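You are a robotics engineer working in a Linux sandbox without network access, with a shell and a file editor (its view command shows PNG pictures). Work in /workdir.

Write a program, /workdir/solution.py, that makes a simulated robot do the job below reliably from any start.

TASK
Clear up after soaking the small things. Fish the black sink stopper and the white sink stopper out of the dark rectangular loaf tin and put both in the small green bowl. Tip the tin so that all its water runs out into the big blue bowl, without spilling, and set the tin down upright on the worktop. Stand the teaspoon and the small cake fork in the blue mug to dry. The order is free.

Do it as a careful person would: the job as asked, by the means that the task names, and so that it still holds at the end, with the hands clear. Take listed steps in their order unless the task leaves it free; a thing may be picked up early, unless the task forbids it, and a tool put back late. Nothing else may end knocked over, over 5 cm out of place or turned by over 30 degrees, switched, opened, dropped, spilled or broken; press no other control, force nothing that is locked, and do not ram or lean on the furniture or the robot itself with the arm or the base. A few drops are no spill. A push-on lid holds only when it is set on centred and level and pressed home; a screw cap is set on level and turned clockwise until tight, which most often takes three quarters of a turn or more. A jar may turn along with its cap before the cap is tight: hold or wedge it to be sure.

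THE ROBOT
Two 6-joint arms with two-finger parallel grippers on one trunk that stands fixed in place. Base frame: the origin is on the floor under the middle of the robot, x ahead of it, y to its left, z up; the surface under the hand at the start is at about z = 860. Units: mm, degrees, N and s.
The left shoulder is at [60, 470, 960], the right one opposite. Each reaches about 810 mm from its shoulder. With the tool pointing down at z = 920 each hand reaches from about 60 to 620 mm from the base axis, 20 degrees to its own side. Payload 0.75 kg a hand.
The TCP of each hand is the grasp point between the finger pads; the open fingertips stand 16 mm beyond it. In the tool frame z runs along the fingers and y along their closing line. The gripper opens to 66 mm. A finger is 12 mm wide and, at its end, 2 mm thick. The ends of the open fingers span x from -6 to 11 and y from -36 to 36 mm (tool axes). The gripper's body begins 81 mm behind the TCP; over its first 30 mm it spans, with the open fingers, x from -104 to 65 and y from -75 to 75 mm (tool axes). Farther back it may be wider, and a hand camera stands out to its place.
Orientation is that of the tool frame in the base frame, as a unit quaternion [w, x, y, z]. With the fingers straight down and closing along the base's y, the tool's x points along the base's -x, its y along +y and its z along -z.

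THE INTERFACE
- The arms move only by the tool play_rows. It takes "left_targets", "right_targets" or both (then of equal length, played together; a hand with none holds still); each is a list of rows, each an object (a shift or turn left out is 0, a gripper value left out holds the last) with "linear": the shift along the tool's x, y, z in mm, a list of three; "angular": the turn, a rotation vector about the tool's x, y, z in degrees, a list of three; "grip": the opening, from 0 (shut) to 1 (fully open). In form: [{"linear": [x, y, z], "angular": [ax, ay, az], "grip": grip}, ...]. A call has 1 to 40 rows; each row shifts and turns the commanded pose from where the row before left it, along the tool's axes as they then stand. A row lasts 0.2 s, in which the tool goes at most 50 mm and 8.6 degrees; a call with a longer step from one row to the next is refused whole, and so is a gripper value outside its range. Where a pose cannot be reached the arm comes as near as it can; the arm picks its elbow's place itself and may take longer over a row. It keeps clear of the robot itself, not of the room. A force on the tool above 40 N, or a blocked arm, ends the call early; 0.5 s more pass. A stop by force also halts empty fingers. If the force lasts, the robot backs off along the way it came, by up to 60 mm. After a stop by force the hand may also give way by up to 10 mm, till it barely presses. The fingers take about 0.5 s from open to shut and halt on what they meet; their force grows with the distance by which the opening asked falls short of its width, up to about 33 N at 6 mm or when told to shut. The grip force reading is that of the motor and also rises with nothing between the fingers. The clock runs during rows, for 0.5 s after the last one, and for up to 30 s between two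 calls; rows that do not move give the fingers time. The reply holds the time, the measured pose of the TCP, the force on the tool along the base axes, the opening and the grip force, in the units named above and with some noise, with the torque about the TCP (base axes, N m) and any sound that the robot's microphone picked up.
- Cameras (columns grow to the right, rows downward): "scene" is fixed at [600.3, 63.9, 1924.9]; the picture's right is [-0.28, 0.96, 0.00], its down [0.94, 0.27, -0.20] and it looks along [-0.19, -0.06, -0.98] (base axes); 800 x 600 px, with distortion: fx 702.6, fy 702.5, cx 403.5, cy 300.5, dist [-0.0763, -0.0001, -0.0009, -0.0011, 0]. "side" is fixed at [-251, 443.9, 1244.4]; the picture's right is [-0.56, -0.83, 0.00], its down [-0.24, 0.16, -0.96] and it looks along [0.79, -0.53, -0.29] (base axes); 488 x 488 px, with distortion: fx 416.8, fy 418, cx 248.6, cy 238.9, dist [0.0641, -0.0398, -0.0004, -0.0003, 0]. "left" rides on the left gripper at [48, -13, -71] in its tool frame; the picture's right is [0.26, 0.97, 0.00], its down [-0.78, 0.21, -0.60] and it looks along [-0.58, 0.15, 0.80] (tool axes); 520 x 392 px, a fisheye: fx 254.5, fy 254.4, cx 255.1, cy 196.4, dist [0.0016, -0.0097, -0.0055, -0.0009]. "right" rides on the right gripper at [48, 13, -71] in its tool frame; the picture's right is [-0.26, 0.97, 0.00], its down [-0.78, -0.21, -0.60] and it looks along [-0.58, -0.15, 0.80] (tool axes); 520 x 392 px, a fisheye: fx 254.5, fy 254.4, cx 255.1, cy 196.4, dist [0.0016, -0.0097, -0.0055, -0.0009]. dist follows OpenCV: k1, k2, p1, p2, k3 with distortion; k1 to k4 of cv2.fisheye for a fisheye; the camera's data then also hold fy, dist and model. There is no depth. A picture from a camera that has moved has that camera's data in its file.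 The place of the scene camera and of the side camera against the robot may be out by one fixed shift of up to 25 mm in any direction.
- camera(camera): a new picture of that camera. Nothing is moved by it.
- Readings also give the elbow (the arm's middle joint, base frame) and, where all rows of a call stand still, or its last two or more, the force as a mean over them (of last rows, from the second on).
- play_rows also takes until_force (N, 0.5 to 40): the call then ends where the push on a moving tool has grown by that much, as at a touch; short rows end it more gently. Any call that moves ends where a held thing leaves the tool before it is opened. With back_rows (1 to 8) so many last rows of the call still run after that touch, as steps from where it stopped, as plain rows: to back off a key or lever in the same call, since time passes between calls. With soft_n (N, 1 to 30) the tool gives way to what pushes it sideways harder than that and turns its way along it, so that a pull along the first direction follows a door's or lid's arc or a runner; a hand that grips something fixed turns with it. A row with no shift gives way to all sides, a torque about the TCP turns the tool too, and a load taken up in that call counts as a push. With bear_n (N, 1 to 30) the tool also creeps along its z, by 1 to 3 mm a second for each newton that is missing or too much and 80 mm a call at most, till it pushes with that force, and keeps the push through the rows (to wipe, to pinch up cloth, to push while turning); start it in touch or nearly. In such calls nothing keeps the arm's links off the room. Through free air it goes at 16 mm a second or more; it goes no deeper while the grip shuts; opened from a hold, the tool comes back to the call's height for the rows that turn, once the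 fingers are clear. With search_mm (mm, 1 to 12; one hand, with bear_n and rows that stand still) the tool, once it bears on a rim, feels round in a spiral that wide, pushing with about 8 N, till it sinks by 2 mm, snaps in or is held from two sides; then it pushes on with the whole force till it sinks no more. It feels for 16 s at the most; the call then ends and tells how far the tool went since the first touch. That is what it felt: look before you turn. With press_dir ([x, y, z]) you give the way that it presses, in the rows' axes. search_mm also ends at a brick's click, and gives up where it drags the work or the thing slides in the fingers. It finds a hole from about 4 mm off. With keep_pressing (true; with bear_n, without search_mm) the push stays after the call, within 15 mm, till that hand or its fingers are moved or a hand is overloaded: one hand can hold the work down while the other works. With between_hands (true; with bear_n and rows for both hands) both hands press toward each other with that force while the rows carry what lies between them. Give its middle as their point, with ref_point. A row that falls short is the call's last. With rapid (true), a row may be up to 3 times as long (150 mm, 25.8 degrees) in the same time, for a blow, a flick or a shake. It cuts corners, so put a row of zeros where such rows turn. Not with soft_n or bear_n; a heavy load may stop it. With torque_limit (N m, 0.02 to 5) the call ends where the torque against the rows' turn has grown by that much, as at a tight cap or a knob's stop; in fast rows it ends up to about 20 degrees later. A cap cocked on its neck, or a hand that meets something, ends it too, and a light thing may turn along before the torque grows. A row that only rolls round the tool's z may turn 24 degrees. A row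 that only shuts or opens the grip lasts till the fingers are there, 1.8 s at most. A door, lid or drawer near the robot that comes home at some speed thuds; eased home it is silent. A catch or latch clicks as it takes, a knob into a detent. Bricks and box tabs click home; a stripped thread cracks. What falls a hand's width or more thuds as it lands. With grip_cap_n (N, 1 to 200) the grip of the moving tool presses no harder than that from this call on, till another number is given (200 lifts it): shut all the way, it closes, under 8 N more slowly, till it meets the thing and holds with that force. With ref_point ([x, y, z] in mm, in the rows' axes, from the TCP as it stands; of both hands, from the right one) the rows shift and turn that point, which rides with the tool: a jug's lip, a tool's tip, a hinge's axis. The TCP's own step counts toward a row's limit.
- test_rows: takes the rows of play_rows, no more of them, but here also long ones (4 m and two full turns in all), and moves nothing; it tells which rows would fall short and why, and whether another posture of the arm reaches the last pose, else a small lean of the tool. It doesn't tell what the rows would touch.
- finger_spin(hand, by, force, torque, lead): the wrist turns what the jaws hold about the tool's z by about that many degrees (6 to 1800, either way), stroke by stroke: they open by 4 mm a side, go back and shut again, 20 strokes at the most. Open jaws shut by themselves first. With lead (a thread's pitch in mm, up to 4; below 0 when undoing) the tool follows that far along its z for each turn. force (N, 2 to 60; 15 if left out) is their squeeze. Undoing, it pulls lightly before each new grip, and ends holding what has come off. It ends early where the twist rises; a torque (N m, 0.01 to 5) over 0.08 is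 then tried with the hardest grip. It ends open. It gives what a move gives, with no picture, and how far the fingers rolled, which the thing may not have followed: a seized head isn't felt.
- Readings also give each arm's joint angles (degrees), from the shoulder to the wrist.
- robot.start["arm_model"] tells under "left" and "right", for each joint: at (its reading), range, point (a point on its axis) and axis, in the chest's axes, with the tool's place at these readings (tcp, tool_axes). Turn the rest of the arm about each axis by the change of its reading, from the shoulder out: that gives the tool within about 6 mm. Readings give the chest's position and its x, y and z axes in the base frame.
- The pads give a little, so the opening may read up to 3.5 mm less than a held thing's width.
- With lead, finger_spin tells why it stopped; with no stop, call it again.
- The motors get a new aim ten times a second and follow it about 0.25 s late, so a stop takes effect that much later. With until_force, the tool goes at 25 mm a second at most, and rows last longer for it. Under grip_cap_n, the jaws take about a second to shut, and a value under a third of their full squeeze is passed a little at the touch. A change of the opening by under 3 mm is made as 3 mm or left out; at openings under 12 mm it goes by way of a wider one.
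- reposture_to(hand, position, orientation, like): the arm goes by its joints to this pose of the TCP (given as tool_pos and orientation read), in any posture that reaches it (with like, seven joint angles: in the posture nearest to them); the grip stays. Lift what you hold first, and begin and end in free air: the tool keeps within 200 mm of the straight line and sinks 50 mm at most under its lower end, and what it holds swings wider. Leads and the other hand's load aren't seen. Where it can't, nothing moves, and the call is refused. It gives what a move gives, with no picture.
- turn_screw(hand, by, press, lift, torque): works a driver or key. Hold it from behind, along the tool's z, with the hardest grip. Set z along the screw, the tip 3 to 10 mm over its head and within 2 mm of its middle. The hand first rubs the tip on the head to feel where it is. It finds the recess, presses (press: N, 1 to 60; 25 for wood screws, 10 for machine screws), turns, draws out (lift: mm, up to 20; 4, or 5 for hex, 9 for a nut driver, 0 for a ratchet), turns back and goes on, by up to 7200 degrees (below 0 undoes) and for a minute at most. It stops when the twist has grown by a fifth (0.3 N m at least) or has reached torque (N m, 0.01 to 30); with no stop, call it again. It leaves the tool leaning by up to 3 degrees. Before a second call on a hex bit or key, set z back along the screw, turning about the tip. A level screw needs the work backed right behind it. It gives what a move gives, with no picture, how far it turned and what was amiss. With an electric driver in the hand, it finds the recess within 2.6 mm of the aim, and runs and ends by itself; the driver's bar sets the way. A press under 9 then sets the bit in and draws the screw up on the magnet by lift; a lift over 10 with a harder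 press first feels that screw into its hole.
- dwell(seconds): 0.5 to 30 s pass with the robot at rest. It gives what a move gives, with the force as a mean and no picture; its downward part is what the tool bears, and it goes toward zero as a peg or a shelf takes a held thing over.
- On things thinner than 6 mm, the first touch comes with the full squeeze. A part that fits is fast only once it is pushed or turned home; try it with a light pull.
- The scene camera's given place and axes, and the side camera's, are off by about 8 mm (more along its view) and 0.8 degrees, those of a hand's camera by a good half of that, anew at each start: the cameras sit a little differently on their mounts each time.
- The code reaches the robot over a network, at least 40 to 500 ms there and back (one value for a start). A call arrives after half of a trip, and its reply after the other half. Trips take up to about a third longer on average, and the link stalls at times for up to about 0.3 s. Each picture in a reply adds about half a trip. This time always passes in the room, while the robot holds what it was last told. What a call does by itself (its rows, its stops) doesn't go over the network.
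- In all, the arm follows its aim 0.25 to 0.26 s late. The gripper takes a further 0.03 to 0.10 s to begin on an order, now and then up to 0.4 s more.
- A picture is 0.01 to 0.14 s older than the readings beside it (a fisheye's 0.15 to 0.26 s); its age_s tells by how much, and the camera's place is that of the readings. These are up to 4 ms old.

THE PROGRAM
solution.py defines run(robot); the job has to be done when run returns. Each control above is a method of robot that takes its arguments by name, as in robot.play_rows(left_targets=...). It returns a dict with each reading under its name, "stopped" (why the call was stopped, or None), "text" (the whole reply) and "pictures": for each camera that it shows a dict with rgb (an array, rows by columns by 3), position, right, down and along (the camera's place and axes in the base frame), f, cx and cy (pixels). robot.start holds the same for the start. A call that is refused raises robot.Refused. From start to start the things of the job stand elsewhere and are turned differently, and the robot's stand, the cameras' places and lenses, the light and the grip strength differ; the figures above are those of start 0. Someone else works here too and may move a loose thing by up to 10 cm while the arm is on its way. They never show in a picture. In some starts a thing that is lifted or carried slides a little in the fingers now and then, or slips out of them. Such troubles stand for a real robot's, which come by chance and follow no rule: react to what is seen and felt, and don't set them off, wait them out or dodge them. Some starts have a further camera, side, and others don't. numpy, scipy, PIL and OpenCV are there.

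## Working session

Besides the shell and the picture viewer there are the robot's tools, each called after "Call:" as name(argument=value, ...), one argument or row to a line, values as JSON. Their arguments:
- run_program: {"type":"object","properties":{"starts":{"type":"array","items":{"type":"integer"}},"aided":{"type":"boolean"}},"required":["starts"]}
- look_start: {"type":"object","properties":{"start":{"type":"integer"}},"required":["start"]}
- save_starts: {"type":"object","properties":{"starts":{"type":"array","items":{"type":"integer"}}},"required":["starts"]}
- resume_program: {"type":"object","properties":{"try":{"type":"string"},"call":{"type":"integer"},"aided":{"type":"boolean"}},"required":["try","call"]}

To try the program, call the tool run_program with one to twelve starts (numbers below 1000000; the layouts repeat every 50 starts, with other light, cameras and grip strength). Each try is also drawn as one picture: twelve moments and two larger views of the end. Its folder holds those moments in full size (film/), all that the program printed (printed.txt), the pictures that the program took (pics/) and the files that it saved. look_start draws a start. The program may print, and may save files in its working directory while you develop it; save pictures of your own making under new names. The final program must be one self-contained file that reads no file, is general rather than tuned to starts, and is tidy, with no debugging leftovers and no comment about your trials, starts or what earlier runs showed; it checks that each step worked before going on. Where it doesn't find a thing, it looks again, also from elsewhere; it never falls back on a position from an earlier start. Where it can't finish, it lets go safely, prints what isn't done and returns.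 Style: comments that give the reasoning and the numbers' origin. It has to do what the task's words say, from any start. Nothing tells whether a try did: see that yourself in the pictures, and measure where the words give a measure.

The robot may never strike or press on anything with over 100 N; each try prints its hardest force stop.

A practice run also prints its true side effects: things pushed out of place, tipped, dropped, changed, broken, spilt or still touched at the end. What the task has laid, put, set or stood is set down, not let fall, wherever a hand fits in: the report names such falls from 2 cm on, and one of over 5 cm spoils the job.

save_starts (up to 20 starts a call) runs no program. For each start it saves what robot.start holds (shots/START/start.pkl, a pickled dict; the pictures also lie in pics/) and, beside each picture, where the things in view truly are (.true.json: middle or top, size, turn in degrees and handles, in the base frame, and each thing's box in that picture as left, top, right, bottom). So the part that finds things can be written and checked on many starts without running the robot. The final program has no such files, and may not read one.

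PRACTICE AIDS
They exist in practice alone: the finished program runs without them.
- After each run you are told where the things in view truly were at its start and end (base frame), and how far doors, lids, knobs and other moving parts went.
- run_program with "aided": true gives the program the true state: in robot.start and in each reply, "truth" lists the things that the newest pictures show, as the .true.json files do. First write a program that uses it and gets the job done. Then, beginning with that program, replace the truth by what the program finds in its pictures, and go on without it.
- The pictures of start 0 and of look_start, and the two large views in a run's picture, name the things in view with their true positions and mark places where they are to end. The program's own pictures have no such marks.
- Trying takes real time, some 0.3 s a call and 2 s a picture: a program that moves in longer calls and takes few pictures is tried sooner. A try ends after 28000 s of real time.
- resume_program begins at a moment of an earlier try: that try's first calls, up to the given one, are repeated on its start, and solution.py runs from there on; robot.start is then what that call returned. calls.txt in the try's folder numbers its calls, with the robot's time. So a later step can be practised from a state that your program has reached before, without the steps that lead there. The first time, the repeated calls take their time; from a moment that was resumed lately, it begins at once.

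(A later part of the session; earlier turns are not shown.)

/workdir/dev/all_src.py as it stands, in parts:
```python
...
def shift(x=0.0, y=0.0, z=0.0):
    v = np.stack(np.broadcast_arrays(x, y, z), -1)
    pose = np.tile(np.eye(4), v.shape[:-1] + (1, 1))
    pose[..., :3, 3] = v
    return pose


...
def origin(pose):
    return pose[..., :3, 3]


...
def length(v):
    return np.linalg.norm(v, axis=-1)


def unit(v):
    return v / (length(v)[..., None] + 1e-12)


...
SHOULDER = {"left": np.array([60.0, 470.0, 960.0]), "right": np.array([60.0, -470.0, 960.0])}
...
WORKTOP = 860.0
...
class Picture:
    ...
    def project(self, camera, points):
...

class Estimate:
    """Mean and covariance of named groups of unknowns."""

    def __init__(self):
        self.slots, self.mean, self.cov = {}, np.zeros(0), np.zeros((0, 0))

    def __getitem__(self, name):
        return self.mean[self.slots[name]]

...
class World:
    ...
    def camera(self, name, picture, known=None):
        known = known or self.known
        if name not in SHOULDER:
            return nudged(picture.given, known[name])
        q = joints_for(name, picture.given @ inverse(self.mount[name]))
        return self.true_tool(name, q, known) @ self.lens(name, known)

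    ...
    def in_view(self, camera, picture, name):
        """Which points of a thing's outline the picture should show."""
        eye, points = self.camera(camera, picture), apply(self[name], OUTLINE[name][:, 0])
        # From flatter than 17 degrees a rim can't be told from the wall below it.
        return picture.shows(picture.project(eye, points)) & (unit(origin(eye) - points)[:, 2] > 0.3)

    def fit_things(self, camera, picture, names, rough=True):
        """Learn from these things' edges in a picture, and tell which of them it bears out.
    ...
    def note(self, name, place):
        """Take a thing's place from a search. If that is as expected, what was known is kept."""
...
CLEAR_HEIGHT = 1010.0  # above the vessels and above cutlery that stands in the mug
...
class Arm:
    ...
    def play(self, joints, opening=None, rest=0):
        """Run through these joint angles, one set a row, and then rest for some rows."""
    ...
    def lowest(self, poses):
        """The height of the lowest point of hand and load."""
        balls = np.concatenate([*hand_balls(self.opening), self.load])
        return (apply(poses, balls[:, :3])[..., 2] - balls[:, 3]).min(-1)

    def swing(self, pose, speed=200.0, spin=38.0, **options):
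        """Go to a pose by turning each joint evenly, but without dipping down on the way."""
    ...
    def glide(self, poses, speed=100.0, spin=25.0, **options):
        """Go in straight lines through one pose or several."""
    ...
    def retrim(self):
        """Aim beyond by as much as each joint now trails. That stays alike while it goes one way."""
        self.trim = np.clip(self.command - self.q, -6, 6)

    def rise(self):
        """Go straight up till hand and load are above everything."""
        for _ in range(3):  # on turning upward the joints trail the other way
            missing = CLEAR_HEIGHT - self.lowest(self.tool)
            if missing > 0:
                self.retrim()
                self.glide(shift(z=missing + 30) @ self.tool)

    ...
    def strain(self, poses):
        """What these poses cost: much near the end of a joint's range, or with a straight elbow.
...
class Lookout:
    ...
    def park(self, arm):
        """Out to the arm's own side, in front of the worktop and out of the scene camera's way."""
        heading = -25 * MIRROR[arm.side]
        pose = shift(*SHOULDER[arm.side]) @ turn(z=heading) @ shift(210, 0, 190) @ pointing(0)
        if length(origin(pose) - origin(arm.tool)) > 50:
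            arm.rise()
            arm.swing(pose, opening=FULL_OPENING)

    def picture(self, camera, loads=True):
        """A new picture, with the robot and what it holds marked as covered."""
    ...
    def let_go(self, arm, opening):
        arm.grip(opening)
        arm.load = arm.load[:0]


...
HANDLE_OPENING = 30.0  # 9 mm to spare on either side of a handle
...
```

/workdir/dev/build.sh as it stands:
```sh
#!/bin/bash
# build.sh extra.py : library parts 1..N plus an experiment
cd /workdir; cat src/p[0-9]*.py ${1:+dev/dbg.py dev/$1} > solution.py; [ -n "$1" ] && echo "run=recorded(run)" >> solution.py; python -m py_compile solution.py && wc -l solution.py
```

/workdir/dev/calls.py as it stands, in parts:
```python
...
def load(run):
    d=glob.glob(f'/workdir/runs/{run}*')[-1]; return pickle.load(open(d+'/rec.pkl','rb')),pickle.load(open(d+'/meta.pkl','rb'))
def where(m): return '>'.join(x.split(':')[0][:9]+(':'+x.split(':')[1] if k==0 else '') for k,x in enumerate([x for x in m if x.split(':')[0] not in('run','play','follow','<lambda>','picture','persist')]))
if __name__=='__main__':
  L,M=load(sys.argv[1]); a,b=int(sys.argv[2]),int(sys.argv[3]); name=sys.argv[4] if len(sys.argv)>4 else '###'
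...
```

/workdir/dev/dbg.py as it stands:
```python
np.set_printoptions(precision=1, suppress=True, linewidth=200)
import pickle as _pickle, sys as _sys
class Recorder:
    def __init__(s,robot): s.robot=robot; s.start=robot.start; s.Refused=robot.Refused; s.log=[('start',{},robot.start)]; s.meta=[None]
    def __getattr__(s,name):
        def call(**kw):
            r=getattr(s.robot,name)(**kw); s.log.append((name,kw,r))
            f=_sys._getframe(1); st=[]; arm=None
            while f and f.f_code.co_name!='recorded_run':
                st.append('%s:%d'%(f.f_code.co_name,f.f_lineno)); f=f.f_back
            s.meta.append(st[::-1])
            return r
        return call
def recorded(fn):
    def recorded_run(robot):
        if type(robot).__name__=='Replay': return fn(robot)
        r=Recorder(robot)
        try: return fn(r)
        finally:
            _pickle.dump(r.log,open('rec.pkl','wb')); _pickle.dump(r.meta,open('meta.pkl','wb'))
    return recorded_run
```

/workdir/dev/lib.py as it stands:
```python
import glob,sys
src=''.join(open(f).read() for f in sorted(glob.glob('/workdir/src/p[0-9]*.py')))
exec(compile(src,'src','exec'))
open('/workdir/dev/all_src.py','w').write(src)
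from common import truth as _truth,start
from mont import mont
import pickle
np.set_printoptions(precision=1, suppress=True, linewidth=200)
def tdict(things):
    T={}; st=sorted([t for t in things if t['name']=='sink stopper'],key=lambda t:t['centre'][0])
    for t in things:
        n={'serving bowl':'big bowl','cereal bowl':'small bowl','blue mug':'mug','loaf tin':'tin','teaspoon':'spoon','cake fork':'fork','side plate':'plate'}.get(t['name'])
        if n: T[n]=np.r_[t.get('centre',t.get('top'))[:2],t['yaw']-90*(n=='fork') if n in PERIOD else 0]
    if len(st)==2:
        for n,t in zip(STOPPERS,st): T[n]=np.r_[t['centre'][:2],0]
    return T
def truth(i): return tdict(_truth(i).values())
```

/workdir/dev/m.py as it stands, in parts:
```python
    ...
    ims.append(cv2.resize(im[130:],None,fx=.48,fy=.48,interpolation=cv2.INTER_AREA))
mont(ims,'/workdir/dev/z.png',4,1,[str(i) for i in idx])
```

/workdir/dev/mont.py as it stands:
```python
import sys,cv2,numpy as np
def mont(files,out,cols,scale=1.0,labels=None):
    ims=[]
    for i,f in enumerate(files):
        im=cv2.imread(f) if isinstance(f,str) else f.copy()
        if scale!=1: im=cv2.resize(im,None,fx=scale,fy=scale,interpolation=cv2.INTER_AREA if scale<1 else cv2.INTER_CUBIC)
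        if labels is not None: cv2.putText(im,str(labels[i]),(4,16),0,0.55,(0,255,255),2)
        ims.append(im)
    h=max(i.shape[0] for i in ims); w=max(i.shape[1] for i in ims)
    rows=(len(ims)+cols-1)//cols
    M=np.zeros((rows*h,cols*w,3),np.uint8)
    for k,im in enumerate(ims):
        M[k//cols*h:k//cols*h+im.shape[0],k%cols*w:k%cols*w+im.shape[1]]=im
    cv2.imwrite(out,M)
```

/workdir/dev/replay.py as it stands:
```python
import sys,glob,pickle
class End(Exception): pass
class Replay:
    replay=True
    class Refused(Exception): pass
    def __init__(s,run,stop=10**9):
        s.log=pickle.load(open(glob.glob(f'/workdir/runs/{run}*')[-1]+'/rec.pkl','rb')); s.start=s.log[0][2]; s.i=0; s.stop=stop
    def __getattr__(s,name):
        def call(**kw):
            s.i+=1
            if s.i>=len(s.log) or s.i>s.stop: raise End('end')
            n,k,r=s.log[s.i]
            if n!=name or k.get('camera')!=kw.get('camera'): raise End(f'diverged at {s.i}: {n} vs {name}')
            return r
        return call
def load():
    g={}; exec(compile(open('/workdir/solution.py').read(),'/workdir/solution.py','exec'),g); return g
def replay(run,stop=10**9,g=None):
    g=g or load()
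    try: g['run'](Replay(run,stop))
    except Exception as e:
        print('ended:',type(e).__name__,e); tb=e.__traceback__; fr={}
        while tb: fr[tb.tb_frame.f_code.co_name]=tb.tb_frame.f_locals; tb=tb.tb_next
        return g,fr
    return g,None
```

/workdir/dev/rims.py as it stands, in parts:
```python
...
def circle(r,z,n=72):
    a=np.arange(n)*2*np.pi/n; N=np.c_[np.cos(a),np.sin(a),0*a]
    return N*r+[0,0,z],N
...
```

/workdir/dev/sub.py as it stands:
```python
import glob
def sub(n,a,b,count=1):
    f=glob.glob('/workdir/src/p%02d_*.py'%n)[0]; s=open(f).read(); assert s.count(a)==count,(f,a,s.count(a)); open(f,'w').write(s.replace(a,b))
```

Call:
run_program(
  starts=[1,2,3,4,5,6],
  aided=true,
)

```text
start 1: the program ran to its end; ended at 297 s after 166 calls; force stops 0; side effects: none; picture: runs/017_start1/film.png
truly, at the start (base frame, mm): sink stopper middle [480.0, 330.0, 877.0], turned -90.0 degrees; cereal bowl middle [360.0, 137.0, 894.0], turned 113.0 degrees; sink stopper middle [580.0, 330.0, 877.0], turned -90.0 degrees; loaf tin middle [530.0, 330.0, 895.0], turned 0.0 degrees; serving bowl middle [595.0, 120.0, 910.0], turned -90.0 degrees; dark worktop top [660.0, 100.0, 860.0], turned -90.0 degrees; teaspoon middle [385.0, -170.0, 867.0], turned 161.0 degrees; blue mug top [550.0, -60.0, 867.0], turned 0.0 degrees; cake fork middle [490.0, -289.0, 863.0], turned 0.0 degrees; tumbler middle [430.0, -650.0, 906.0], turned -90.0 degrees; kitchen scale tare button middle [524.0, -685.0, 879.0], slid to -0.0 (shut 0.0, open 2.0)
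truly, at the end (base frame, mm): sink stopper middle [372.0, 150.0, 884.0], turned -48.0 degrees; cereal bowl middle [360.0, 137.0, 894.0], turned 113.0 degrees; sink stopper middle [344.0, 123.0, 889.0], turned 177.0 degrees; loaf tin middle [529.0, 343.0, 895.0], turned 0.0 degrees; serving bowl middle [595.0, 120.0, 910.0], turned -90.0 degrees; dark worktop top [660.0, 100.0, 860.0], turned -90.0 degrees; teaspoon middle [562.0, -58.0, 930.0], turned -163.0 degrees; blue mug top [550.0, -60.0, 867.0], turned 0.0 degrees; cake fork middle [571.0, -51.0, 932.0], turned -72.0 degrees; tumbler middle [430.0, -650.0, 906.0], turned -90.0 degrees; kitchen scale tare button middle [524.0, -685.0, 879.0], slid to -0.0 (shut 0.0, open 2.0)
truly, parts that move: kitchen scale tare button slides from 0 (shut) to 2 (open) mm: -0 at the start, -0 to -0 on the way, -0 at the end; toaster browning dial turns from 0 (shut) to 250 (open) degrees: 100 at the start, 100 to 100 on the way, 100 at the end; right base cupboard door turns from 0 (shut) to 108 (open) degrees: 0 at the start, 0 to 0 on the way, 0 at the end; toaster cancel button slides from 0 (shut) to 2 (open) mm: -0 at the start, -0 to -0 on the way, -0 at the end; toaster lever slides from 0 (shut) to 76 (open) mm: -0 at the start, -0 to -0 on the way, -0 at the end; kettle switch turns from 0 (shut) to 14 (open) degrees: 0 at the start, 0 to 0 on the way, 0 at the end; kettle lid turns from 0 (shut) to 82 (open) degrees: -0 at the start, -0 to -0 on the way, -0 at the end; top drawer slides from 0 (shut) to 595 (open) mm: 0 at the start, 0 to 0 on the way, 0 at the end
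at the end: ['tin', 'big bowl', 'small bowl', 'mug', 'plate']

start 2: the program ran to its end; ended at 231 s after 123 calls; force stops 0; side effects: small fork is still touched; small fork does not stay where it was left; picture: runs/017_start2/film.png
truly, at the start (base frame, mm): sink stopper middle [480.0, 280.0, 877.0], turned -90.0 degrees; cereal bowl middle [360.0, 89.0, 894.0], turned -94.0 degrees; sink stopper middle [580.0, 280.0, 877.0], turned -90.0 degrees; loaf tin middle [530.0, 280.0, 895.0], turned 0.0 degrees; serving bowl middle [595.0, 70.0, 910.0], turned -90.0 degrees; dark worktop top [660.0, 50.0, 860.0], turned -90.0 degrees; teaspoon middle [390.0, -276.0, 867.0], turned 128.0 degrees; blue mug top [550.0, -110.0, 867.0], turned 0.0 degrees; cake fork middle [490.0, -339.0, 863.0], turned 0.0 degrees; tumbler middle [430.0, -700.0, 906.0], turned -90.0 degrees; kitchen scale tare button middle [524.0, -735.0, 879.0], slid to -0.0 (shut 0.0, open 2.0)
truly, at the end (base frame, mm): sink stopper middle [379.0, 101.0, 886.0], turned -48.0 degrees; cereal bowl middle [360.0, 89.0, 894.0], turned -94.0 degrees; sink stopper middle [348.0, 75.0, 887.0], turned 177.0 degrees; loaf tin middle [533.0, 296.0, 895.0], turned 1.0 degrees; serving bowl middle [595.0, 70.0, 910.0], turned -90.0 degrees; dark worktop top [660.0, 50.0, 860.0], turned -90.0 degrees; teaspoon middle [390.0, -276.0, 867.0], turned 128.0 degrees; blue mug top [550.0, -110.0, 867.0], turned 0.0 degrees; cake fork middle [568.0, -119.0, 1081.0], turned -91.0 degrees; mug middle [568.0, -110.0, 907.0], turned 0.0 degrees; slice of bread middle [664.0, -261.0, 873.0]; side plate middle [665.0, -260.0, 870.0], turned -90.0 degrees; kettle lid middle [876.0,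 -106.0, 1075.0], turned to -0.0 degrees (shut 0.0, open 82.0); kettle switch middle [802.0, -188.0, 898.0], turned to 0.0 degrees (shut 0.0, open 14.0); kettle middle [885.0, -133.0, 974.0], turned -70.0 degrees; kettle base middle [874.0, -103.0, 871.0], turned -70.0 degrees
truly, parts that move: kitchen scale tare button slides from 0 (shut) to 2 (open) mm: -0 at the start, -0 to -0 on the way, -0 at the end; toaster browning dial turns from 0 (shut) to 250 (open) degrees: 100 at the start, 100 to 100 on the way, 100 at the end; toaster lever slides from 0 (shut) to 76 (open) mm: -0 at the start, -0 to -0 on the way, -0 at the end; toaster cancel button slides from 0 (shut) to 2 (open) mm: -0 at the start, -0 to -0 on the way, -0 at the end; kettle switch turns from 0 (shut) to 14 (open) degrees: 0 at the start, 0 to 0 on the way, 0 at the end; kettle lid turns from 0 (shut) to 82 (open) degrees: -0 at the start, -0 to -0 on the way, -0 at the end
fork the mug isn't where it was
still holding

start 3: the program ran to its end; ended at 418 s after 194 calls; force stops 2, the hardest at 40 N; side effects: none; picture: runs/017_start3/film.png
truly, at the start (base frame, mm): sink stopper middle [480.0, 330.0, 877.0], turned -90.0 degrees; cereal bowl middle [363.0, 14.0, 894.0], turned -2.0 degrees; sink stopper middle [580.0, 330.0, 877.0], turned -90.0 degrees; loaf tin middle [530.0, 330.0, 895.0], turned 0.0 degrees; serving bowl middle [595.0, 120.0, 910.0], turned -90.0 degrees; dark worktop top [660.0, 100.0, 860.0], turned -90.0 degrees; teaspoon middle [366.0, -102.0, 867.0], turned -2.0 degrees; blue mug top [550.0, -60.0, 867.0], turned 0.0 degrees; cake fork middle [490.0, -289.0, 863.0], turned 0.0 degrees; tumbler middle [430.0, -650.0, 906.0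], turned -90.0 degrees; kitchen scale tare button middle [524.0, -685.0, 879.0], slid to -0.0 (shut 0.0, open 2.0)
truly, at the end (base frame, mm): sink stopper middle [379.0, 24.0, 885.0], turned -70.0 degrees; cereal bowl middle [363.0, 14.0, 894.0], turned -2.0 degrees; sink stopper middle [343.0, 4.0, 889.0], turned -175.0 degrees; loaf tin middle [540.0, 348.0, 895.0], turned 0.0 degrees; serving bowl middle [595.0, 120.0, 910.0], turned -90.0 degrees; dark worktop top [660.0, 100.0, 860.0], turned -90.0 degrees; teaspoon middle [357.0, -119.0, 867.0], turned -2.0 degrees; blue mug top [550.0, -60.0, 867.0], turned 0.0 degrees; cake fork middle [553.0, -37.0, 932.0], turned -14.0 degrees; tumbler middle [430.0, -650.0, 906.0], turned -90.0 degrees; kitchen scale tare button middle [524.0, -685.0, 879.0], slid to -0.0 (shut 0.0, open 2.0); kitchen scale middle [610.0, -630.0, 869.0], turned -90.0 degrees
truly, parts that move: kitchen scale tare button slides from 0 (shut) to 2 (open) mm: -0 at the start, -0 to -0 on the way, -0 at the end; toaster browning dial turns from 0 (shut) to 250 (open) degrees: 100 at the start, 100 to 100 on the way, 100 at the end; right base cupboard door turns from 0 (shut) to 108 (open) degrees: 0 at the start, 0 to 0 on the way, 0 at the end; toaster cancel button slides from 0 (shut) to 2 (open) mm: -0 at the start, -0 to -0 on the way, -0 at the end; kettle switch turns from 0 (shut) to 14 (open) degrees: 0 at the start, 0 to 0 on the way, 0 at the end; kettle lid turns from 0 (shut) to 82 (open) degrees: -0 at the start, -0 to -0 on the way, -0 at the end; toaster lever slides from 0 (shut) to 76 (open) mm: -0 at the start, -0 to -0 on the way, -0 at the end; second drawer slides from 0 (shut) to 595 (open) mm: 0 at the start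, 0 to 0 on the way, 0 at the end
fork the right arm stopped: stopped in row 9 (right hand): the held thing left the tool; the commanded pose is now the measured one
spoon the right arm stopped: stopped in row 1 (right hand): the force on the tool passed its limit at 40 N (the readings are from after the stop); the commanded pose is now the measured one
spoon the right arm stopped: stopped in row 1 (right hand): the force on the tool passed its limit at 40 N (the readings are from after the stop); the commanded pose is now the measured one
spoon the right arm stopped: stopped in row 8 (right hand): the held thing left the tool; the commanded pose is now the measured one
at the end: ['tin', 'big bowl', 'small bowl', 'mug', 'plate', 'spoon']

start 4: the program ran to its end; ended at 349 s after 190 calls; force stops 5, the hardest at 48 N; side effects: none; picture: runs/017_start4/film.png
truly, at the start (base frame, mm): sink stopper middle [430.0, 180.0, 877.0], turned -90.0 degrees; cereal bowl middle [313.0, -1.0, 894.0], turned -100.0 degrees; sink stopper middle [530.0, 180.0, 877.0], turned -90.0 degrees; loaf tin middle [480.0, 180.0, 895.0], turned 0.0 degrees; serving bowl middle [545.0, -30.0, 910.0], turned -90.0 degrees; dark worktop top [610.0, -50.0, 860.0], turned -90.0 degrees; teaspoon middle [328.0, -270.0, 867.0], turned 118.0 degrees; blue mug top [500.0, -210.0, 867.0], turned 0.0 degrees; cake fork middle [440.0, -439.0, 863.0], turned 0.0 degrees; toaster browning dial middle [612.0, 550.0, 898.0], turned to 100.0 degrees (shut 0.0, open 250.0); mug middle [518.0, -210.0, 907.0], turned 0.0 degrees; tumbler middle [380.0, -800.0, 906.0], turned -90.0 degrees; slice of bread middle [614.0, -361.0, 873.0]; side plate middle [615.0, -360.0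, 870.0], turned -90.0 degrees
truly, at the end (base frame, mm): sink stopper middle [332.0, 7.0, 885.0], turned -66.0 degrees; cereal bowl middle [313.0, -1.0, 894.0], turned -99.0 degrees; sink stopper middle [293.0, -11.0, 887.0], turned 179.0 degrees; loaf tin middle [482.0, 197.0, 895.0], turned 1.0 degrees; serving bowl middle [545.0, -30.0, 910.0], turned -90.0 degrees; dark worktop top [610.0, -50.0, 860.0], turned -90.0 degrees; teaspoon middle [376.0, -379.0, 867.0], turned 110.0 degrees; blue mug top [500.0, -210.0, 867.0], turned 0.0 degrees; cake fork middle [431.0, -437.0, 863.0], turned 1.0 degrees; tumbler middle [380.0, -800.0, 906.0], turned -90.0 degrees; toaster browning dial middle [612.0, 550.0, 898.0], turned to 100.0 degrees (shut 0.0, open 250.0); kitchen scale tare button middle [474.0, -835.0, 879.0], slid to -0.0 (shut 0.0, open 2.0)
truly, parts that move: toaster browning dial turns from 0 (shut) to 250 (open) degrees: 100 at the start, 100 to 100 on the way, 100 at the end; toaster lever slides from 0 (shut) to 76 (open) mm: -0 at the start, -0 to -0 on the way, -0 at the end; toaster cancel button slides from 0 (shut) to 2 (open) mm: -0 at the start, -0 to -0 on the way, -0 at the end; kitchen scale tare button slides from 0 (shut) to 2 (open) mm: -0 at the start, -0 to -0 on the way, -0 at the end; kettle lid turns from 0 (shut) to 82 (open) degrees: -0 at the start, -0 to -0 on the way, -0 at the end; kettle switch turns from 0 (shut) to 14 (open) degrees: 0 at the start, 0 to 0 on the way, 0 at the end
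fork the right arm stopped: stopped in row 1 (right hand): the force on the tool passed its limit at 40 N (the readings are from after the stop); the commanded pose is now the measured one
fork the right arm stopped: stopped in row 1 (right hand): the force on the tool passed its limit at 40 N (the readings are from after the stop); the commanded pose is now the measured one
fork the right arm stopped: stopped in row 1 (right hand): the force on the tool passed its limit at 40 N (the readings are from after the stop); the commanded pose is now the measured one
spoon the spoon has moved
spoon the right arm stopped: stopped in row 1 (right hand): the force on the tool passed its limit at 42 N (the readings are from after the stop); the commanded pose is now the measured one
spoon the right arm stopped: stopped in row 1 (right hand): the force on the tool passed its limit at 48 N (the readings are from after the stop); the commanded pose is now the measured one
at the end: ['tin', 'big bowl', 'small bowl', 'mug', 'plate', 'fork', 'spoon']

start 5: the program ran to its end; ended at 314 s after 163 calls; force stops 1, the hardest at 40 N; side effects: stirring spoon is still touched; picture: runs/017_start5/film.png
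truly, at the start (base frame, mm): sink stopper middle [530.0, 280.0, 877.0], turned -90.0 degrees; cereal bowl middle [450.0, 70.0, 894.0], turned -90.0 degrees; sink stopper middle [630.0, 280.0, 877.0], turned -90.0 degrees; loaf tin middle [580.0, 280.0, 895.0], turned 0.0 degrees; serving bowl middle [645.0, 70.0, 910.0], turned -90.0 degrees; dark worktop top [710.0, 50.0, 860.0], turned -90.0 degrees; teaspoon middle [445.0, -141.0, 867.0], turned -82.0 degrees; blue mug top [553.0, -124.0, 867.0], turned -107.0 degrees; cake fork middle [540.0, -339.0, 863.0], turned 0.0 degrees; tumbler middle [480.0, -700.0, 906.0], turned -90.0 degrees
truly, at the end (base frame, mm): sink stopper middle [455.0, 83.0, 881.0], turned -71.0 degrees; cereal bowl middle [450.0, 70.0, 894.0], turned -90.0 degrees; sink stopper middle [434.0, 54.0, 890.0], turned -165.0 degrees; loaf tin middle [581.0, 291.0, 895.0], turned 1.0 degrees; serving bowl middle [645.0, 70.0, 910.0], turned -90.0 degrees; dark worktop top [710.0, 50.0, 860.0], turned -90.0 degrees; teaspoon middle [537.0, -138.0, 1033.0], turned -24.0 degrees; blue mug top [553.0, -124.0, 867.0], turned -107.0 degrees; cake fork middle [576.0, -119.0, 932.0], turned -89.0 degrees; mug middle [548.0, -141.0, 907.0], turned -107.0 degrees; slice of bread middle [714.0, -261.0, 873.0]; side plate middle [715.0, -260.0, 870.0], turned -90.0 degrees; kettle switch middle [852.0, -188.0, 898.0], turned to 0.0 degrees (shut 0.0, open 14.0); kettle lid middle [926.0, -106.0, 1075.0], turned to -0.0 degrees (shut 0.0, open 82.0); kettle middle [935.0, -133.0, 974.0], turned -70.0 degrees
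truly, parts that move: toaster browning dial turns from 0 (shut) to 250 (open) degrees: 100 at the start, 100 to 100 on the way, 100 at the end; right base cupboard door turns from 0 (shut) to 108 (open) degrees: 0 at the start, 0 to 0 on the way, 0 at the end; toaster cancel button slides from 0 (shut) to 2 (open) mm: -0 at the start, -0 to -0 on the way, -0 at the end; toaster lever slides from 0 (shut) to 76 (open) mm: -0 at the start, -0 to -0 on the way, -0 at the end; kettle switch turns from 0 (shut) to 14 (open) degrees: 0 at the start, 0 to 0 on the way, 0 at the end; top drawer slides from 0 (shut) to 595 (open) mm: 0 at the start, 0 to 0 on the way, 0 at the end; kettle lid turns from 0 (shut) to 82 (open) degrees: -0 at the start, -0 to -0 on the way, -0 at the end
white stopper the white stopper isn't where it was
spoon the right arm stopped: stopped in row 12 (right hand): the force on the tool passed its limit at 40 N (the readings are from after the stop); the commanded pose is now the measured one
still holding

start 6: the program ran to its end; ended at 351 s after 165 calls; force stops 0; side effects: none; picture: runs/017_start6/film.png
truly, at the start (base frame, mm): sink stopper middle [480.0, 380.0, 877.0], turned -90.0 degrees; cereal bowl middle [400.0, 170.0, 894.0], turned -90.0 degrees; sink stopper middle [580.0, 380.0, 877.0], turned -90.0 degrees; loaf tin middle [530.0, 380.0, 895.0], turned 0.0 degrees; serving bowl middle [595.0, 170.0, 910.0], turned -90.0 degrees; dark worktop top [660.0, 150.0, 860.0], turned -90.0 degrees; teaspoon middle [393.0, -160.0, 867.0], turned 158.0 degrees; blue mug top [410.0, -14.0, 867.0], turned 106.0 degrees; cake fork middle [490.0, -239.0, 863.0], turned 0.0 degrees; tumbler middle [430.0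, -600.0, 906.0], turned -90.0 degrees; kitchen scale tare button middle [524.0, -635.0, 879.0], slid to -0.0 (shut 0.0, open 2.0); mug middle [405.0, 3.0, 907.0], turned 106.0 degrees; kitchen scale middle [610.0, -580.0, 869.0], turned -90.0 degrees
truly, at the end (base frame, mm): sink stopper middle [412.0, 185.0, 885.0], turned -41.0 degrees; cereal bowl middle [400.0, 170.0, 894.0], turned -90.0 degrees; sink stopper middle [387.0, 152.0, 889.0], turned 179.0 degrees; loaf tin middle [530.0, 397.0, 895.0], turned 0.0 degrees; serving bowl middle [595.0, 170.0, 910.0], turned -90.0 degrees; dark worktop top [660.0, 150.0, 860.0], turned -90.0 degrees; teaspoon middle [426.0, -16.0, 927.0], turned -176.0 degrees; blue mug top [410.0, -14.0, 867.0], turned 106.0 degrees; cake fork middle [433.0, -8.0, 932.0], turned -72.0 degrees; tumbler middle [430.0, -600.0, 906.0], turned -90.0 degrees; kitchen scale tare button middle [524.0, -635.0, 879.0], slid to -0.0 (shut 0.0, open 2.0)
truly, parts that move: kitchen scale tare button slides from 0 (shut) to 2 (open) mm: -0 at the start, -0 to -0 on the way, -0 at the end; toaster browning dial turns from 0 (shut) to 250 (open) degrees: 100 at the start, 100 to 100 on the way, 100 at the end; toaster cancel button slides from 0 (shut) to 2 (open) mm: -0 at the start, -0 to -0 on the way, -0 at the end; kettle lid turns from 0 (shut) to 82 (open) degrees: -0 at the start, -0 to -0 on the way, -0 at the end; kettle switch turns from 0 (shut) to 14 (open) degrees: 0 at the start, 0 to 0 on the way, 0 at the end; toaster lever slides from 0 (shut) to 76 (open) mm: -0 at the start, -0 to -0 on the way, -0 at the end
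at the end: ['tin', 'big bowl', 'small bowl', 'mug', 'plate']
```

```bash
cd /workdir/dev; echo 3; python calls.py 017_start3 108 200 zzz | grep -v -e size_up -e park | cut -c1-170 | awk '/take_hold|stopped|rise/ || /,87[0-9]\] lag/'; echo 4;  python calls.py 017_start4 112 200 zzz | cut -c1-170 | awk '/take_hold|stopped/ || /,8[0-9][0-9]\] lag/'; echo 5; python calls.py 017_start5 140 200 teasp | cut -c1-190
```

```text
3
116 stand_cut:1098>close_in>glide t240 n6 [489,-246,875] lag [2,1,10,0,-1,0] q [28,29,84,-2,64,120] w 30.8 F [6,3,16] 
118 stand_cut:1099>take_hold>grip t242 n2 [488,-245,875] lag [1,2,10,0,-1,0] q [29,29,85,-2,64,120] w 8.9 F [3,3,16] 
119 stand_cut:1100>rise>glide t246 n13 [490,-246,980] lag [-2,0,-66,-1,2,0] q [28,26,69,-2,85,120] w 0.0 F [-2,-1,-1] stopped in row 9 (right hand): the held thing left t
131 stand_cut:1098>close_in>glide t274 n6 [486,-228,876] lag [2,1,15,0,-1,0] q [30,30,83,-2,64,122] w 30.5 F [4,2,16] 
133 stand_cut:1099>take_hold>grip t276 n2 [485,-226,875] lag [2,3,14,1,-1,0] q [30,30,83,-2,64,122] w 8.9 F [3,2,16] 
134 stand_cut:1100>rise>glide t279 n13 [488,-225,1031] lag [-1,1,-11,-1,1,0] q [31,27,57,-2,95,122] w 8.9 F [-8,-5,-10] 
148 stand_cut:1108>rise>glide t300 n10 [552,-31,1074] lag [2,2,-23,-1,2,0] q [32,31,66,61,39,110] w 30.0 F [5,4,-4] 
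159 stand_cut:1098>close_in>glide t330 n6 [313,-89,877] lag [2,3,17,1,-2,0] q [63,20,100,-20,50,-105] w 31.1 F [-1,5,22] 
161 stand_cut:1099>take_hold>grip t332 n2 [314,-93,878] lag [4,-1,17,0,-2,0] q [63,20,101,-20,51,-105] w 18.9 F [1,2,1] stopped in row 1 (right hand): the force on the to
173 stand_cut:1098>close_in>glide t367 n6 [313,-92,877] lag [1,4,16,1,-1,0] q [63,20,101,-19,50,-106] w 31.1 F [-1,1,20] 
175 stand_cut:1099>take_hold>grip t368 n2 [314,-94,878] lag [2,2,17,1,-1,0] q [62,20,101,-19,50,-106] w 21.1 F [0,-2,-1] stopped in row 1 (right hand): the force on the t
187 stand_cut:1098>close_in>glide t402 n6 [315,-95,877] lag [1,5,13,1,-1,0] q [62,20,101,-19,50,-108] w 30.8 F [1,6,18] 
190 stand_cut:1099>take_hold>grip t405 n2 [317,-96,877] lag [3,3,13,1,-1,0] q [62,20,102,-20,49,-108] w 7.3 F [-3,-4,13] 
191 stand_cut:1100>rise>glide t408 n13 [316,-98,962] lag [-3,-1,-83,-2,1,1] q [62,15,91,-16,67,-114] w 0.0 F [-3,-6,-2] stopped in row 8 (right hand): the held thing left
4
114 stand_cut:1098>close_in>glide t205 n7 [441,-399,891] lag [2,0,5,0,0,0] q [14,13,107,-7,61,104] w 30.0 F [3,1,7] 
116 stand_cut:1098>close_in>glide t207 n6 [441,-399,877] lag [3,0,13,0,-1,0] q [14,14,108,-8,58,104] w 30.9 F [4,1,26] 
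118 stand_cut:1099>take_hold>grip t208 n2 [438,-399,878] lag [0,-1,14,0,0,0] q [14,14,108,-7,58,104] w 18.2 F [-8,-2,-1] stopped in row 1 (right hand): the force on the t
128 stand_cut:1098>close_in>glide t228 n7 [437,-400,890] lag [3,1,5,0,-1,0] q [14,13,107,-7,61,104] w 30.0 F [2,0,8] 
130 stand_cut:1098>close_in>glide t230 n6 [437,-399,877] lag [4,-1,12,0,-1,0] q [14,14,109,-8,57,104] w 30.9 F [4,1,24] 
132 stand_cut:1099>take_hold>grip t231 n2 [435,-398,878] lag [2,1,13,0,-1,1] q [14,13,109,-7,57,104] w 8.8 F [-2,0,0] stopped in row 1 (right hand): the force on the tool
142 stand_cut:1098>close_in>glide t253 n7 [434,-399,890] lag [2,0,6,0,0,0] q [14,12,108,-8,60,105] w 29.8 F [3,-1,6] 
144 stand_cut:1098>close_in>glide t255 n6 [434,-398,877] lag [2,-1,14,0,-1,0] q [14,13,110,-8,57,104] w 30.9 F [4,1,26] 
146 stand_cut:1099>take_hold>grip t256 n2 [432,-397,878] lag [0,-1,14,0,-1,0] q [14,13,110,-7,57,104] w 21.8 F [2,0,0] stopped in row 1 (right hand): the force on the too
156 stand_cut:1098>close_in>glide t280 n7 [348,-305,891] lag [0,0,5,-1,-1,0] q [28,4,120,4,56,-94] w 29.7 F [2,1,7] 
158 stand_cut:1098>close_in>glide t282 n6 [349,-305,876] lag [1,-1,11,0,-1,0] q [28,6,121,5,53,-96] w 31.1 F [3,0,28] 
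169 stand_cut:1098>close_in>glide t308 n7 [347,-305,891] lag [0,0,5,0,-1,1] q [28,4,120,4,56,-95] w 29.7 F [2,2,8] 
171 stand_cut:1098>close_in>glide t311 n6 [349,-305,876] lag [1,-1,11,0,-1,0] q [28,6,121,4,53,-96] w 30.5 F [-2,-2,25] 
173 stand_cut:1099>take_hold>grip t312 n2 [348,-305,876] lag [0,-1,12,0,-1,0] q [28,5,121,4,54,-95] w 24.8 F [-2,-2,-1] stopped in row 1 (right hand): the force on the to
183 stand_cut:1098>close_in>glide t338 n7 [347,-303,890] lag [0,1,5,0,0,0] q [28,4,120,4,56,-94] w 29.5 F [1,2,7] 
185 stand_cut:1098>close_in>glide t340 n6 [349,-303,876] lag [2,2,11,1,-1,0] q [28,5,121,4,53,-94] w 30.7 F [4,3,26] 
187 stand_cut:1099>take_hold>grip t341 n2 [346,-304,876] lag [-1,1,11,1,0,-1] q [28,5,121,5,53,-94] w 7.3 F [-3,0,-5] stopped in row 1 (right hand): the force on the tool
5
141 stand_cut:1105>close_in>glide t271 n8 [569,-139,1021] lag [0,0,1,0,0,0] q [47,26,88,-90,45,-71] w 8.8 F [1,0,4] [ 445 -141  867] y-82 t0 
144 stand_cut:1105>close_in>glide t274 n8 [572,-137,975] lag [2,1,2,0,0,0] q [47,31,89,-94,46,-65] w 8.8 F [3,3,5] [ 445 -141  867] y-82 t0 
147 stand_cut:1106>let_go>grip t276 n2 [571,-138,974] lag [2,0,1,0,0,0] q [46,31,89,-95,46,-64] w 29.8 F [0,0,4] [ 445 -141  867] y-82 t0 
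148 stand_cut:1108>rise>glide t279 n10 [574,-131,1077] lag [5,1,-29,-2,2,0] q [46,25,77,-74,47,-94] w 29.8 F [1,-2,-10] [ 445 -141  867] y-82 t0 
149 park:751>swing t285 n30 [258,-554,1152] lag [4,-2,1,0,0,0] q [-26,-24,96,4,108,-3] w 65.7 F [11,-3,9] [ 445 -141  867] y-82 t0 
151 stand_cut:1097>size_up>swing t294 n17 [445,-140,1039] lag [0,-5,-3,-1,0,0] q [29,20,72,31,77,107] w 65.7 F [-16,-11,-4] [ 445 -141  867] y-82 t0 
153 stand_cut:1098>close_in>glide t298 n11 [438,-107,965] lag [1,-2,-3,-1,0,0] q [43,36,55,3,90,123] w 29.8 F [-19,-19,-7] [ 445 -141  867] y-82 t0 
155 stand_cut:1098>close_in>glide t301 n7 [440,-103,930] lag [4,-2,3,-1,0,0] q [43,37,59,3,83,123] w 29.8 F [5,3,7] [ 445 -141  867] y-82 t0 
157 stand_cut:1098>close_in>glide t303 n7 [436,-104,894] lag [3,-2,3,-1,0,0] q [43,38,65,3,77,123] w 29.8 F [0,0,4] [ 445 -141  867] y-82 t0 
159 stand_cut:1098>close_in>glide t306 n6 [438,-103,878] lag [4,-1,8,0,-1,0] q [43,39,66,3,75,124] w 30.4 F [10,6,17] [ 445 -141  867] y-82 t0 
161 stand_cut:1099>take_hold>grip t308 n2 [435,-102,878] lag [1,0,8,0,0,0] q [43,39,66,3,75,123] w 7.6 F [-2,-1,14] [ 443 -141  867] y-81 t2 
162 stand_cut:1100>rise>glide t311 n12 [439,-102,1045] lag [3,-2,-1,-1,0,0] q [43,48,16,4,117,123] w 7.6 F [-11,-10,-5] [ 444 -141 1034] y-82 t1 
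163 stand_cut:1103>swing t314 n39 [499,-124,1025] lag [-59,11,-96,-116,25,116] q [44,43,33,-17,98,63] w 7.6 F [5,5,5] [ 537 -138 1033] y-24 t21 stopped in row 12 (right hand): the force on t
```

```bash
cd /workdir/dev; cat > why.py <<'E'
"""why.py RUN CALL : replay up to the call and draw the last two pictures with masks and the believed outlines"""
import sys,cv2,numpy as np,glob
import replay as R
from mont import mont
def why(run,stop,last=2,crop=True):
    g=R.load(); g['print']=lambda *a,**k:None; shots=[]; L=g['Lookout']; orig=L.picture
    def pic(s,camera,*a,**k):
        p=orig(s,camera,*a,**k); shots.append((s.robot.i,camera,p,s,g['copy'].deepcopy(s.world))); del shots[:-last]; return p
    L.picture=pic
    g,fr=R.replay(run,stop,g); ims=[]; lab=[]
    for i,cam,p,K,W in shots:
        im=(255*(p.rgb[...,::-1]/255.)**.7*(0.6+0.4*p.clear[...,None])).astype('uint8'); im=cv2.resize(im,None,fx=2,fy=2,interpolation=cv2.INTER_CUBIC)
        for n in W.lying:
            px=p.project(W.camera(cam,p),g['apply'](W[n],g['OUTLINE'][n][:,0])); v=W.in_view(cam,p,n)
            for (x,y),ok in zip(px,v):
                if abs(x)<2000 and abs(y)<2000: cv2.circle(im,(int(2*x+.5),int(2*y+.5)),1,(0,255,0) if ok else (0,0,255),-1)
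        if cam=='scene' and crop:
            c=p.project(W.camera(cam,p),np.array([[*W.known[crop][:2],930.]]) if isinstance(crop,str) else np.array([[520,0,900.]]))[0]*2
            x=int(np.clip(c[0]-400,0,800)); y=int(np.clip(c[1]-300,0,600)); im=im[y:y+600,x:x+800]
        else: im=cv2.resize(im,(800,600),interpolation=cv2.INTER_AREA)
        ims.append(im); lab.append(f'{run} {i} {cam}')
    return ims,lab,g,fr
if __name__=='__main__':
    A=sys.argv[1:]; ims=[]; lab=[]
    for a in A:
        r,s,n,*c=a.split(','); i,l,_,_=why(r,int(s),int(n),c[0] if c else True); ims+=i; lab+=l
    mont([cv2.resize(i,None,fx=.75,fy=.75,interpolation=cv2.INTER_AREA) for i in ims],'/workdir/dev/z.png',2 if len(ims)<5 else 3,1,lab)
E
python calls.py 017_start2 118 200 mug x | cut -c1-150;  python calls.py 017_start5 38 56 stopper x | cut -c1-200
```

```text
118 right [ 568 -110  907] y0 t0
119 stand_cut:1099>take_hold>grip t218 n2 [490,-298,876] lag [3,0,11,0,-1,0] q [21,25,90,1,62,110] w 8.9 F [5,1,17] [ 568 -110  907] y0 t0 
120 stand_cut:1100>rise>glide t221 n13 [492,-297,1032] lag [2,0,-14,-1,2,0] q [21,22,65,1,93,110] w 8.7 F [-4,-2,-8] [ 568 -110  907] y0 t0 
121 stand_cut:1103>swing t230 n40 [564,-114,1124] lag [1,-2,2,0,0,0] q [49,24,73,-75,49,-95] w 8.7 F [0,0,5] [ 568 -110  907] y0 t0 
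122 right [ 568 -110  907] y0 t0
123 scene [ 568 -110  907] y0 t0
38 left [455  83 881] y-71 t1 [630 280 877] y-90 t0
39 move_stop:918>close_in>glide t77 n7 [629,282,902] lag [1,-1,1,-1,0,0] q [21,38,66,-10,54,19] w 39.9 F [5,-1,5] [455  83 881] y-71 t1 [630 280 877] y-90 t0 
40 left [455  83 881] y-71 t1 [630 280 877] y-90 t0
41 move_stop:918>close_in>glide t79 n5 [630,281,892] lag [1,-1,3,-1,0,0] q [21,39,67,-10,52,19] w 39.9 F [4,-1,6] [455  83 881] y-71 t1 [630 280 877] y-90 t0 
42 left [455  83 881] y-71 t1 [630 280 877] y-90 t0
43 scene [455  83 881] y-71 t1 [630 280 877] y-90 t0
44 park:750>rise>glide t83 n12 [629,284,1051] lag [0,1,-4,-1,1,0] q [21,38,37,-9,83,15] w 39.9 F [-25,9,-12] [455  83 881] y-71 t1 [630 280 877] y-90 t0 
45 park:751>swing t87 n17 [250,561,1148] lag [5,3,-5,-1,0,0] q [-26,-24,97,0,109,-4] w 65.9 F [10,3,7] [455  83 881] y-71 t1 [630 280 877] y-90 t0 
46 scene [455  83 881] y-71 t1 [630 280 877] y-90 t0
47 move_stop:917>size_up>swing t95 n17 [578,286,1044] lag [-2,1,-2,-1,1,0] q [22,24,62,-8,72,18] w 65.9 F [-19,8,-7] [455  83 881] y-71 t1 [630 280 877] y-90 t0 
48 left [455  83 881] y-71 t1 [630 280 877] y-90 t0
49 move_stop:918>close_in>glide t98 n10 [626,280,979] lag [-3,-2,-1,-1,1,0] q [21,36,55,-8,67,16] w 39.9 F [-21,8,-3] [455  83 881] y-71 t1 [630 280 877] y-90 t0 
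50 left [455  83 881] y-71 t1 [630 280 877] y-90 t0
51 move_stop:918>close_in>glide t101 n8 [633,281,940] lag [1,-4,4,-1,0,0] q [21,37,61,-9,59,17] w 39.9 F [5,0,7] [455  83 881] y-71 t1 [630 280 877] y-90 t0 
52 left [455  83 881] y-71 t1 [630 280 877] y-90 t0
53 move_stop:918>close_in>glide t104 n7 [629,284,905] lag [1,-2,4,-1,0,0] q [21,38,67,-10,53,19] w 39.9 F [4,-2,7] [455  83 881] y-71 t1 [630 280 877] y-90 t0 
54 left [455  83 881] y-71 t1 [630 280 877] y-90 t0
55 move_stop:918>close_in>glide t106 n6 [629,283,891] lag [1,-1,4,-1,0,0] q [21,39,68,-10,52,19] w 39.9 F [3,-2,5] [455  83 881] y-71 t1 [630 280 877] y-90 t0 
56 left [455  83 881] y-71 t1 [630 280 877] y-90 t0
```

```bash
cd /workdir/dev; python why.py 017_start2,123,2,mug "017_start5,43,2,white stopper"
```

```text
ended: End end
```

View /workdir/dev/z.png

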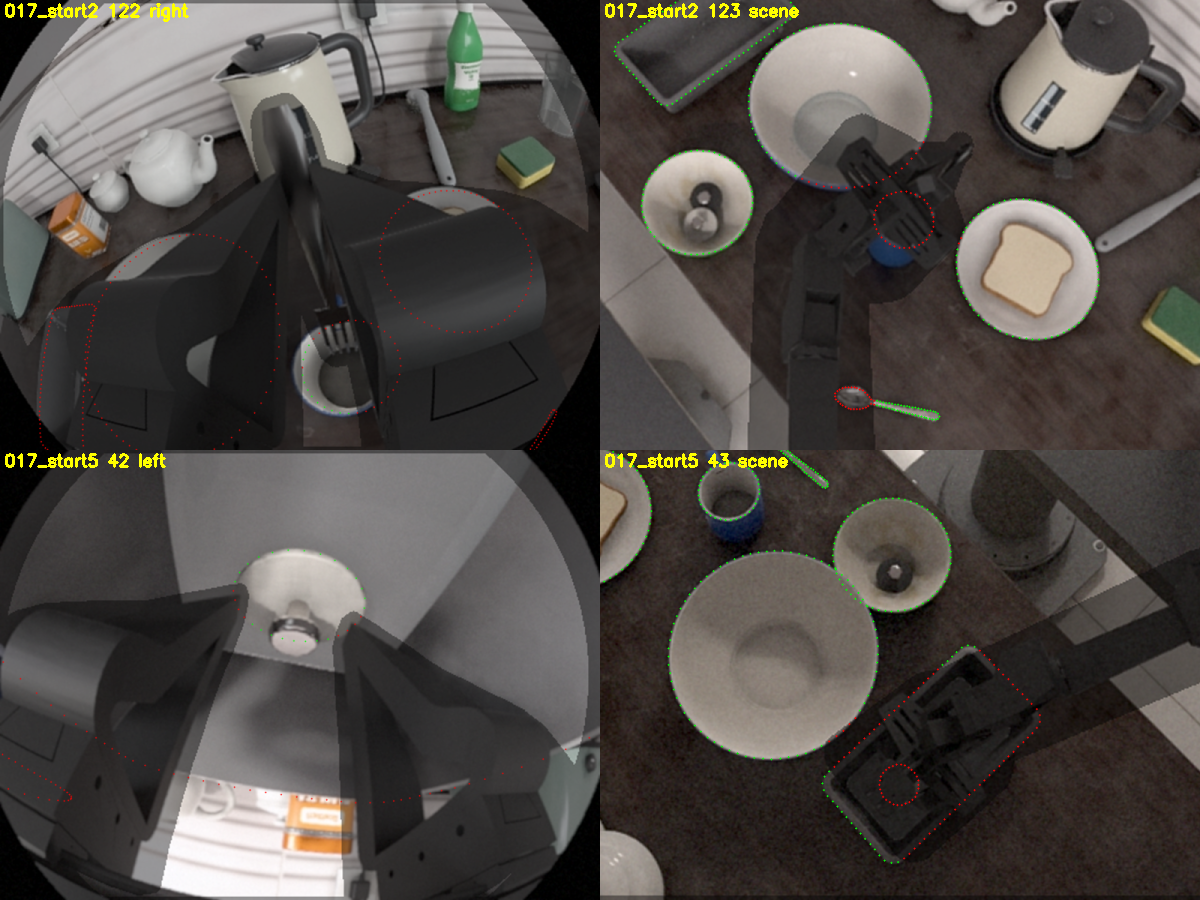

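```bash
cd /workdir/dev; cat > tr.py <<'E'
"""tr.py RUN a b : trace searches and fits between these calls"""
import sys,numpy as np,replay as R
np.set_printoptions(precision=2,suppress=True,linewidth=200)
def trace(run,a,b):
    g=R.load(); g['print']=lambda *a,**k:None; st={}
    L=g['Lookout']; oi=L.__init__
    def init(s,robot): oi(s,robot); st['K']=s
    L.__init__=init
    on=lambda:a<=st['K'].robot.i<=b
    P=g['Picture']; os_=P.search
    def search(s,cam,name,*x,**k):
        m=os_(s,cam,name,*x,**k)
        if on(): print(st['K'].robot.i,'search',name,m[:2].round(2).tolist())
        return m
    P.search=search
    E=g['Estimate']; of=E.fitted
    def fitted(s,p,draw,names,*x,**k):
        r,f=of(s,p,draw,names,*x,**k)
        if on(): print(st['K'].robot.i,'  fit',[n for n in names if isinstance(n,str)],len(f),f.mean().round(2))
        return r,f
    E.fitted=fitted
    return R.replay(run,b,g),st
if __name__=='__main__': trace(sys.argv[1],int(sys.argv[2]),int(sys.argv[3]))
E
python tr.py 017_start2 118 123;  python tr.py 017_start5 36 43
```

```text
118   fit ['spoon'] 35 0.37
118 search fork [[0.8, 482.93, -335.18, 272.0], [0.61, 480.93, -301.18, 92.0]]
118   fit ['fork'] 78 0.79
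122 search mug []
122   fit ['mug'] 12 0.5
123   fit ['scene', 'big bowl', 'plate', 'small bowl', 'spoon', 'tin'] 320 1.0
36   fit ['tin'] 30 1.0
36 search white stopper [[0.97, 634.61, 280.95, 0.0]]
36   fit ['white stopper'] 30 1.0
38 search white stopper [[0.97, 634.29, 280.93, 0.0]]
38   fit ['white stopper'] 30 1.0
40 search white stopper [[0.87, 636.0, 280.85, 0.0]]
40   fit ['white stopper'] 26 0.77
42 search white stopper [[0.58, 636.13, 280.7, 0.0]]
42   fit ['white stopper'] 22 0.5
43   fit ['scene', 'big bowl', 'fork', 'mug', 'plate', 'small bowl', 'spoon'] 393 0.96
ended: End end
```

```bash
cd /workdir/dev; python - <<'E'
from sub import sub
sub(4,'''        """Learn from these things' edges in a picture, and tell which of them it bears out.

        A thing that has been moved or is covered matches in few points. It is left out.
        """
        edges = {}''','''        """Learn from these things' edges in a picture. Tell for each what share of them was found.

        A thing that has been moved or is covered matches in few points. It is left out.
        """
        edges, shares = {}, {}''')
sub(4,'''            good = {name: edges[name] for name, part in zip(edges, parts) if part.mean() > 0.5}
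''','''            shares.update(zip(edges, map(np.mean, parts)))
            good = {name: edges[name] for name in edges if shares[name] > 0.5}
''')
sub(4,'return list(edges)','return shares')
sub(6,'''            # A thing that is half covered matches badly, but its edges can still bear out its place.
            world.note(name, matches[0, 1:] if len(matches) and matches[0, 0] > 0.7 else before)
            if world.fit_things(camera, picture, [name], rough=False):
                off = world.known[name] - before
                return length(off[:2]) + abs(off[2])
            world.known, missed = known, True
''','''            matched = len(matches) and matches[0, 0] > 0.7
            world.note(name, matches[0, 1:] if matched else before)
            # A thing that is half covered matches badly, but its edges can still bear out its place.
            share = world.fit_things(camera, picture, [name], rough=False).get(name, 0)
            if share > (0.35 if matched else 0.5):
                off = world.known[name] - before
                return length(off[:2]) + abs(off[2])
            world.known, missed = known, missed or share < 0.25 or matched
''')
sub(5,'''        """Go straight up till hand and load are above everything."""
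        for _ in range(3):  # on turning upward the joints trail the other way
            missing = CLEAR_HEIGHT - self.lowest(self.tool)
            if missing > 0:
                self.retrim()
                self.glide(shift(z=missing + 30) @ self.tool)
''','''        """Go up till hand and load are above everything; at the top, inward if the reach is short."""
        for _ in range(3):
            tool = self.tool
            missing = CLEAR_HEIGHT - self.lowest(tool)
            if missing <= 0:
                return
            pull = np.arange(0, 81, 10.0)
            inward = unit((SHOULDER[self.side] - origin(tool))[:2])
            # On turning upward the joints trail the other way, which costs some 20 mm.
            tops = shift(pull * inward[0], pull * inward[1], missing + 30) @ tool
            self.retrim()
            self.glide([shift(z=max(missing - 30, 0)) @ tool,
                        tops[np.argmin(self.strain(tops) + (pull / 80)**2)]])

    def touch_down(self, pose):
        """From just above, lower the fingertips onto the surface that they should meet at `pose`."""
        for depth in (4, 7, 10, 13):
            self.glide(shift(z=-depth) @ pose, speed=30)
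            if origin(self.tool)[2] - origin(pose)[2] + depth > 3:
                break
        # Fingers that press would scrape as they shut. Friction keeps the arm down without it.
        self.play([self.q])
        self.trim = np.zeros(6)
''')
sub(5,'''        self.load = np.zeros((0, 4))  # what is held, as balls in the tool frame
''','''        self.load = np.zeros((0, 4))  # what is held, as balls in the tool frame
        self.taken_at = None  # the tool's pose at which that was taken
''')
sub(6,'''        self.world.lying.discard(name)
''','''        arm.taken_at = arm.tool
        self.world.lying.discard(name)
''')
sub(6,'''        arm.load = arm.load[:0]
''','''        arm.load = arm.load[:0]

    def put_back(self, arm):
        """Set what is held down where it was taken, gently enough for a tin with water in it."""
        arm.rise()
        above = shift(z=CLEAR_HEIGHT - WORKTOP) @ arm.taken_at
        arm.swing(above, speed=80, spin=20)
        for height in (70, 20, 0):
            arm.retrim()
            arm.glide(shift(z=height) @ arm.taken_at, speed=50)
        self.let_go(arm, arm.opening + 30)

    def withdraw(self, arm):
        """Put down what the hand still holds and take it away, starting anew after a stop."""
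        for _ in range(4):
            try:
                if len(arm.load) and arm.opening > 1:
                    self.put_back(arm)
                arm.load = arm.load[:0]
                self.park(arm)
                return
            except Setback as setback:
                print(setback)
''')
sub(9,'''shift(z=[90, 45, 14, -7]) @ grip, HANDLE_OPENING)
''','''shift(z=[90, 45, 12]) @ grip, HANDLE_OPENING)
    arm.touch_down(world[name] @ grip)
''')
sub(9,'np.arange(0, 36, 5.0)','np.arange(-15, 36, 5.0)')
sub(9,'5 * np.sin(np.radians(lean))','5 * np.sin(np.radians(abs(lean)))')
sub(9,'shift(z=160) @ tools','shift(z=130) @ tools')
sub(10,'''                if len(arm.load) and arm.opening > 1:
                    print("still holding")
                    return
                arm.load = arm.load[:0]
                lookout.park(arm)
''','''                lookout.withdraw(arm)
''')
sub(10,'range(3)','range(5)')
E
cat >> dbg.py <<'E'
import builtins as _b
def print(*a,**k): _b.print(' '.join(map(str,a)).replace('arm stopped: stopped ','')[:100])
E
cd ..; dev/build.sh none.py
```

```text
1206 solution.py
```

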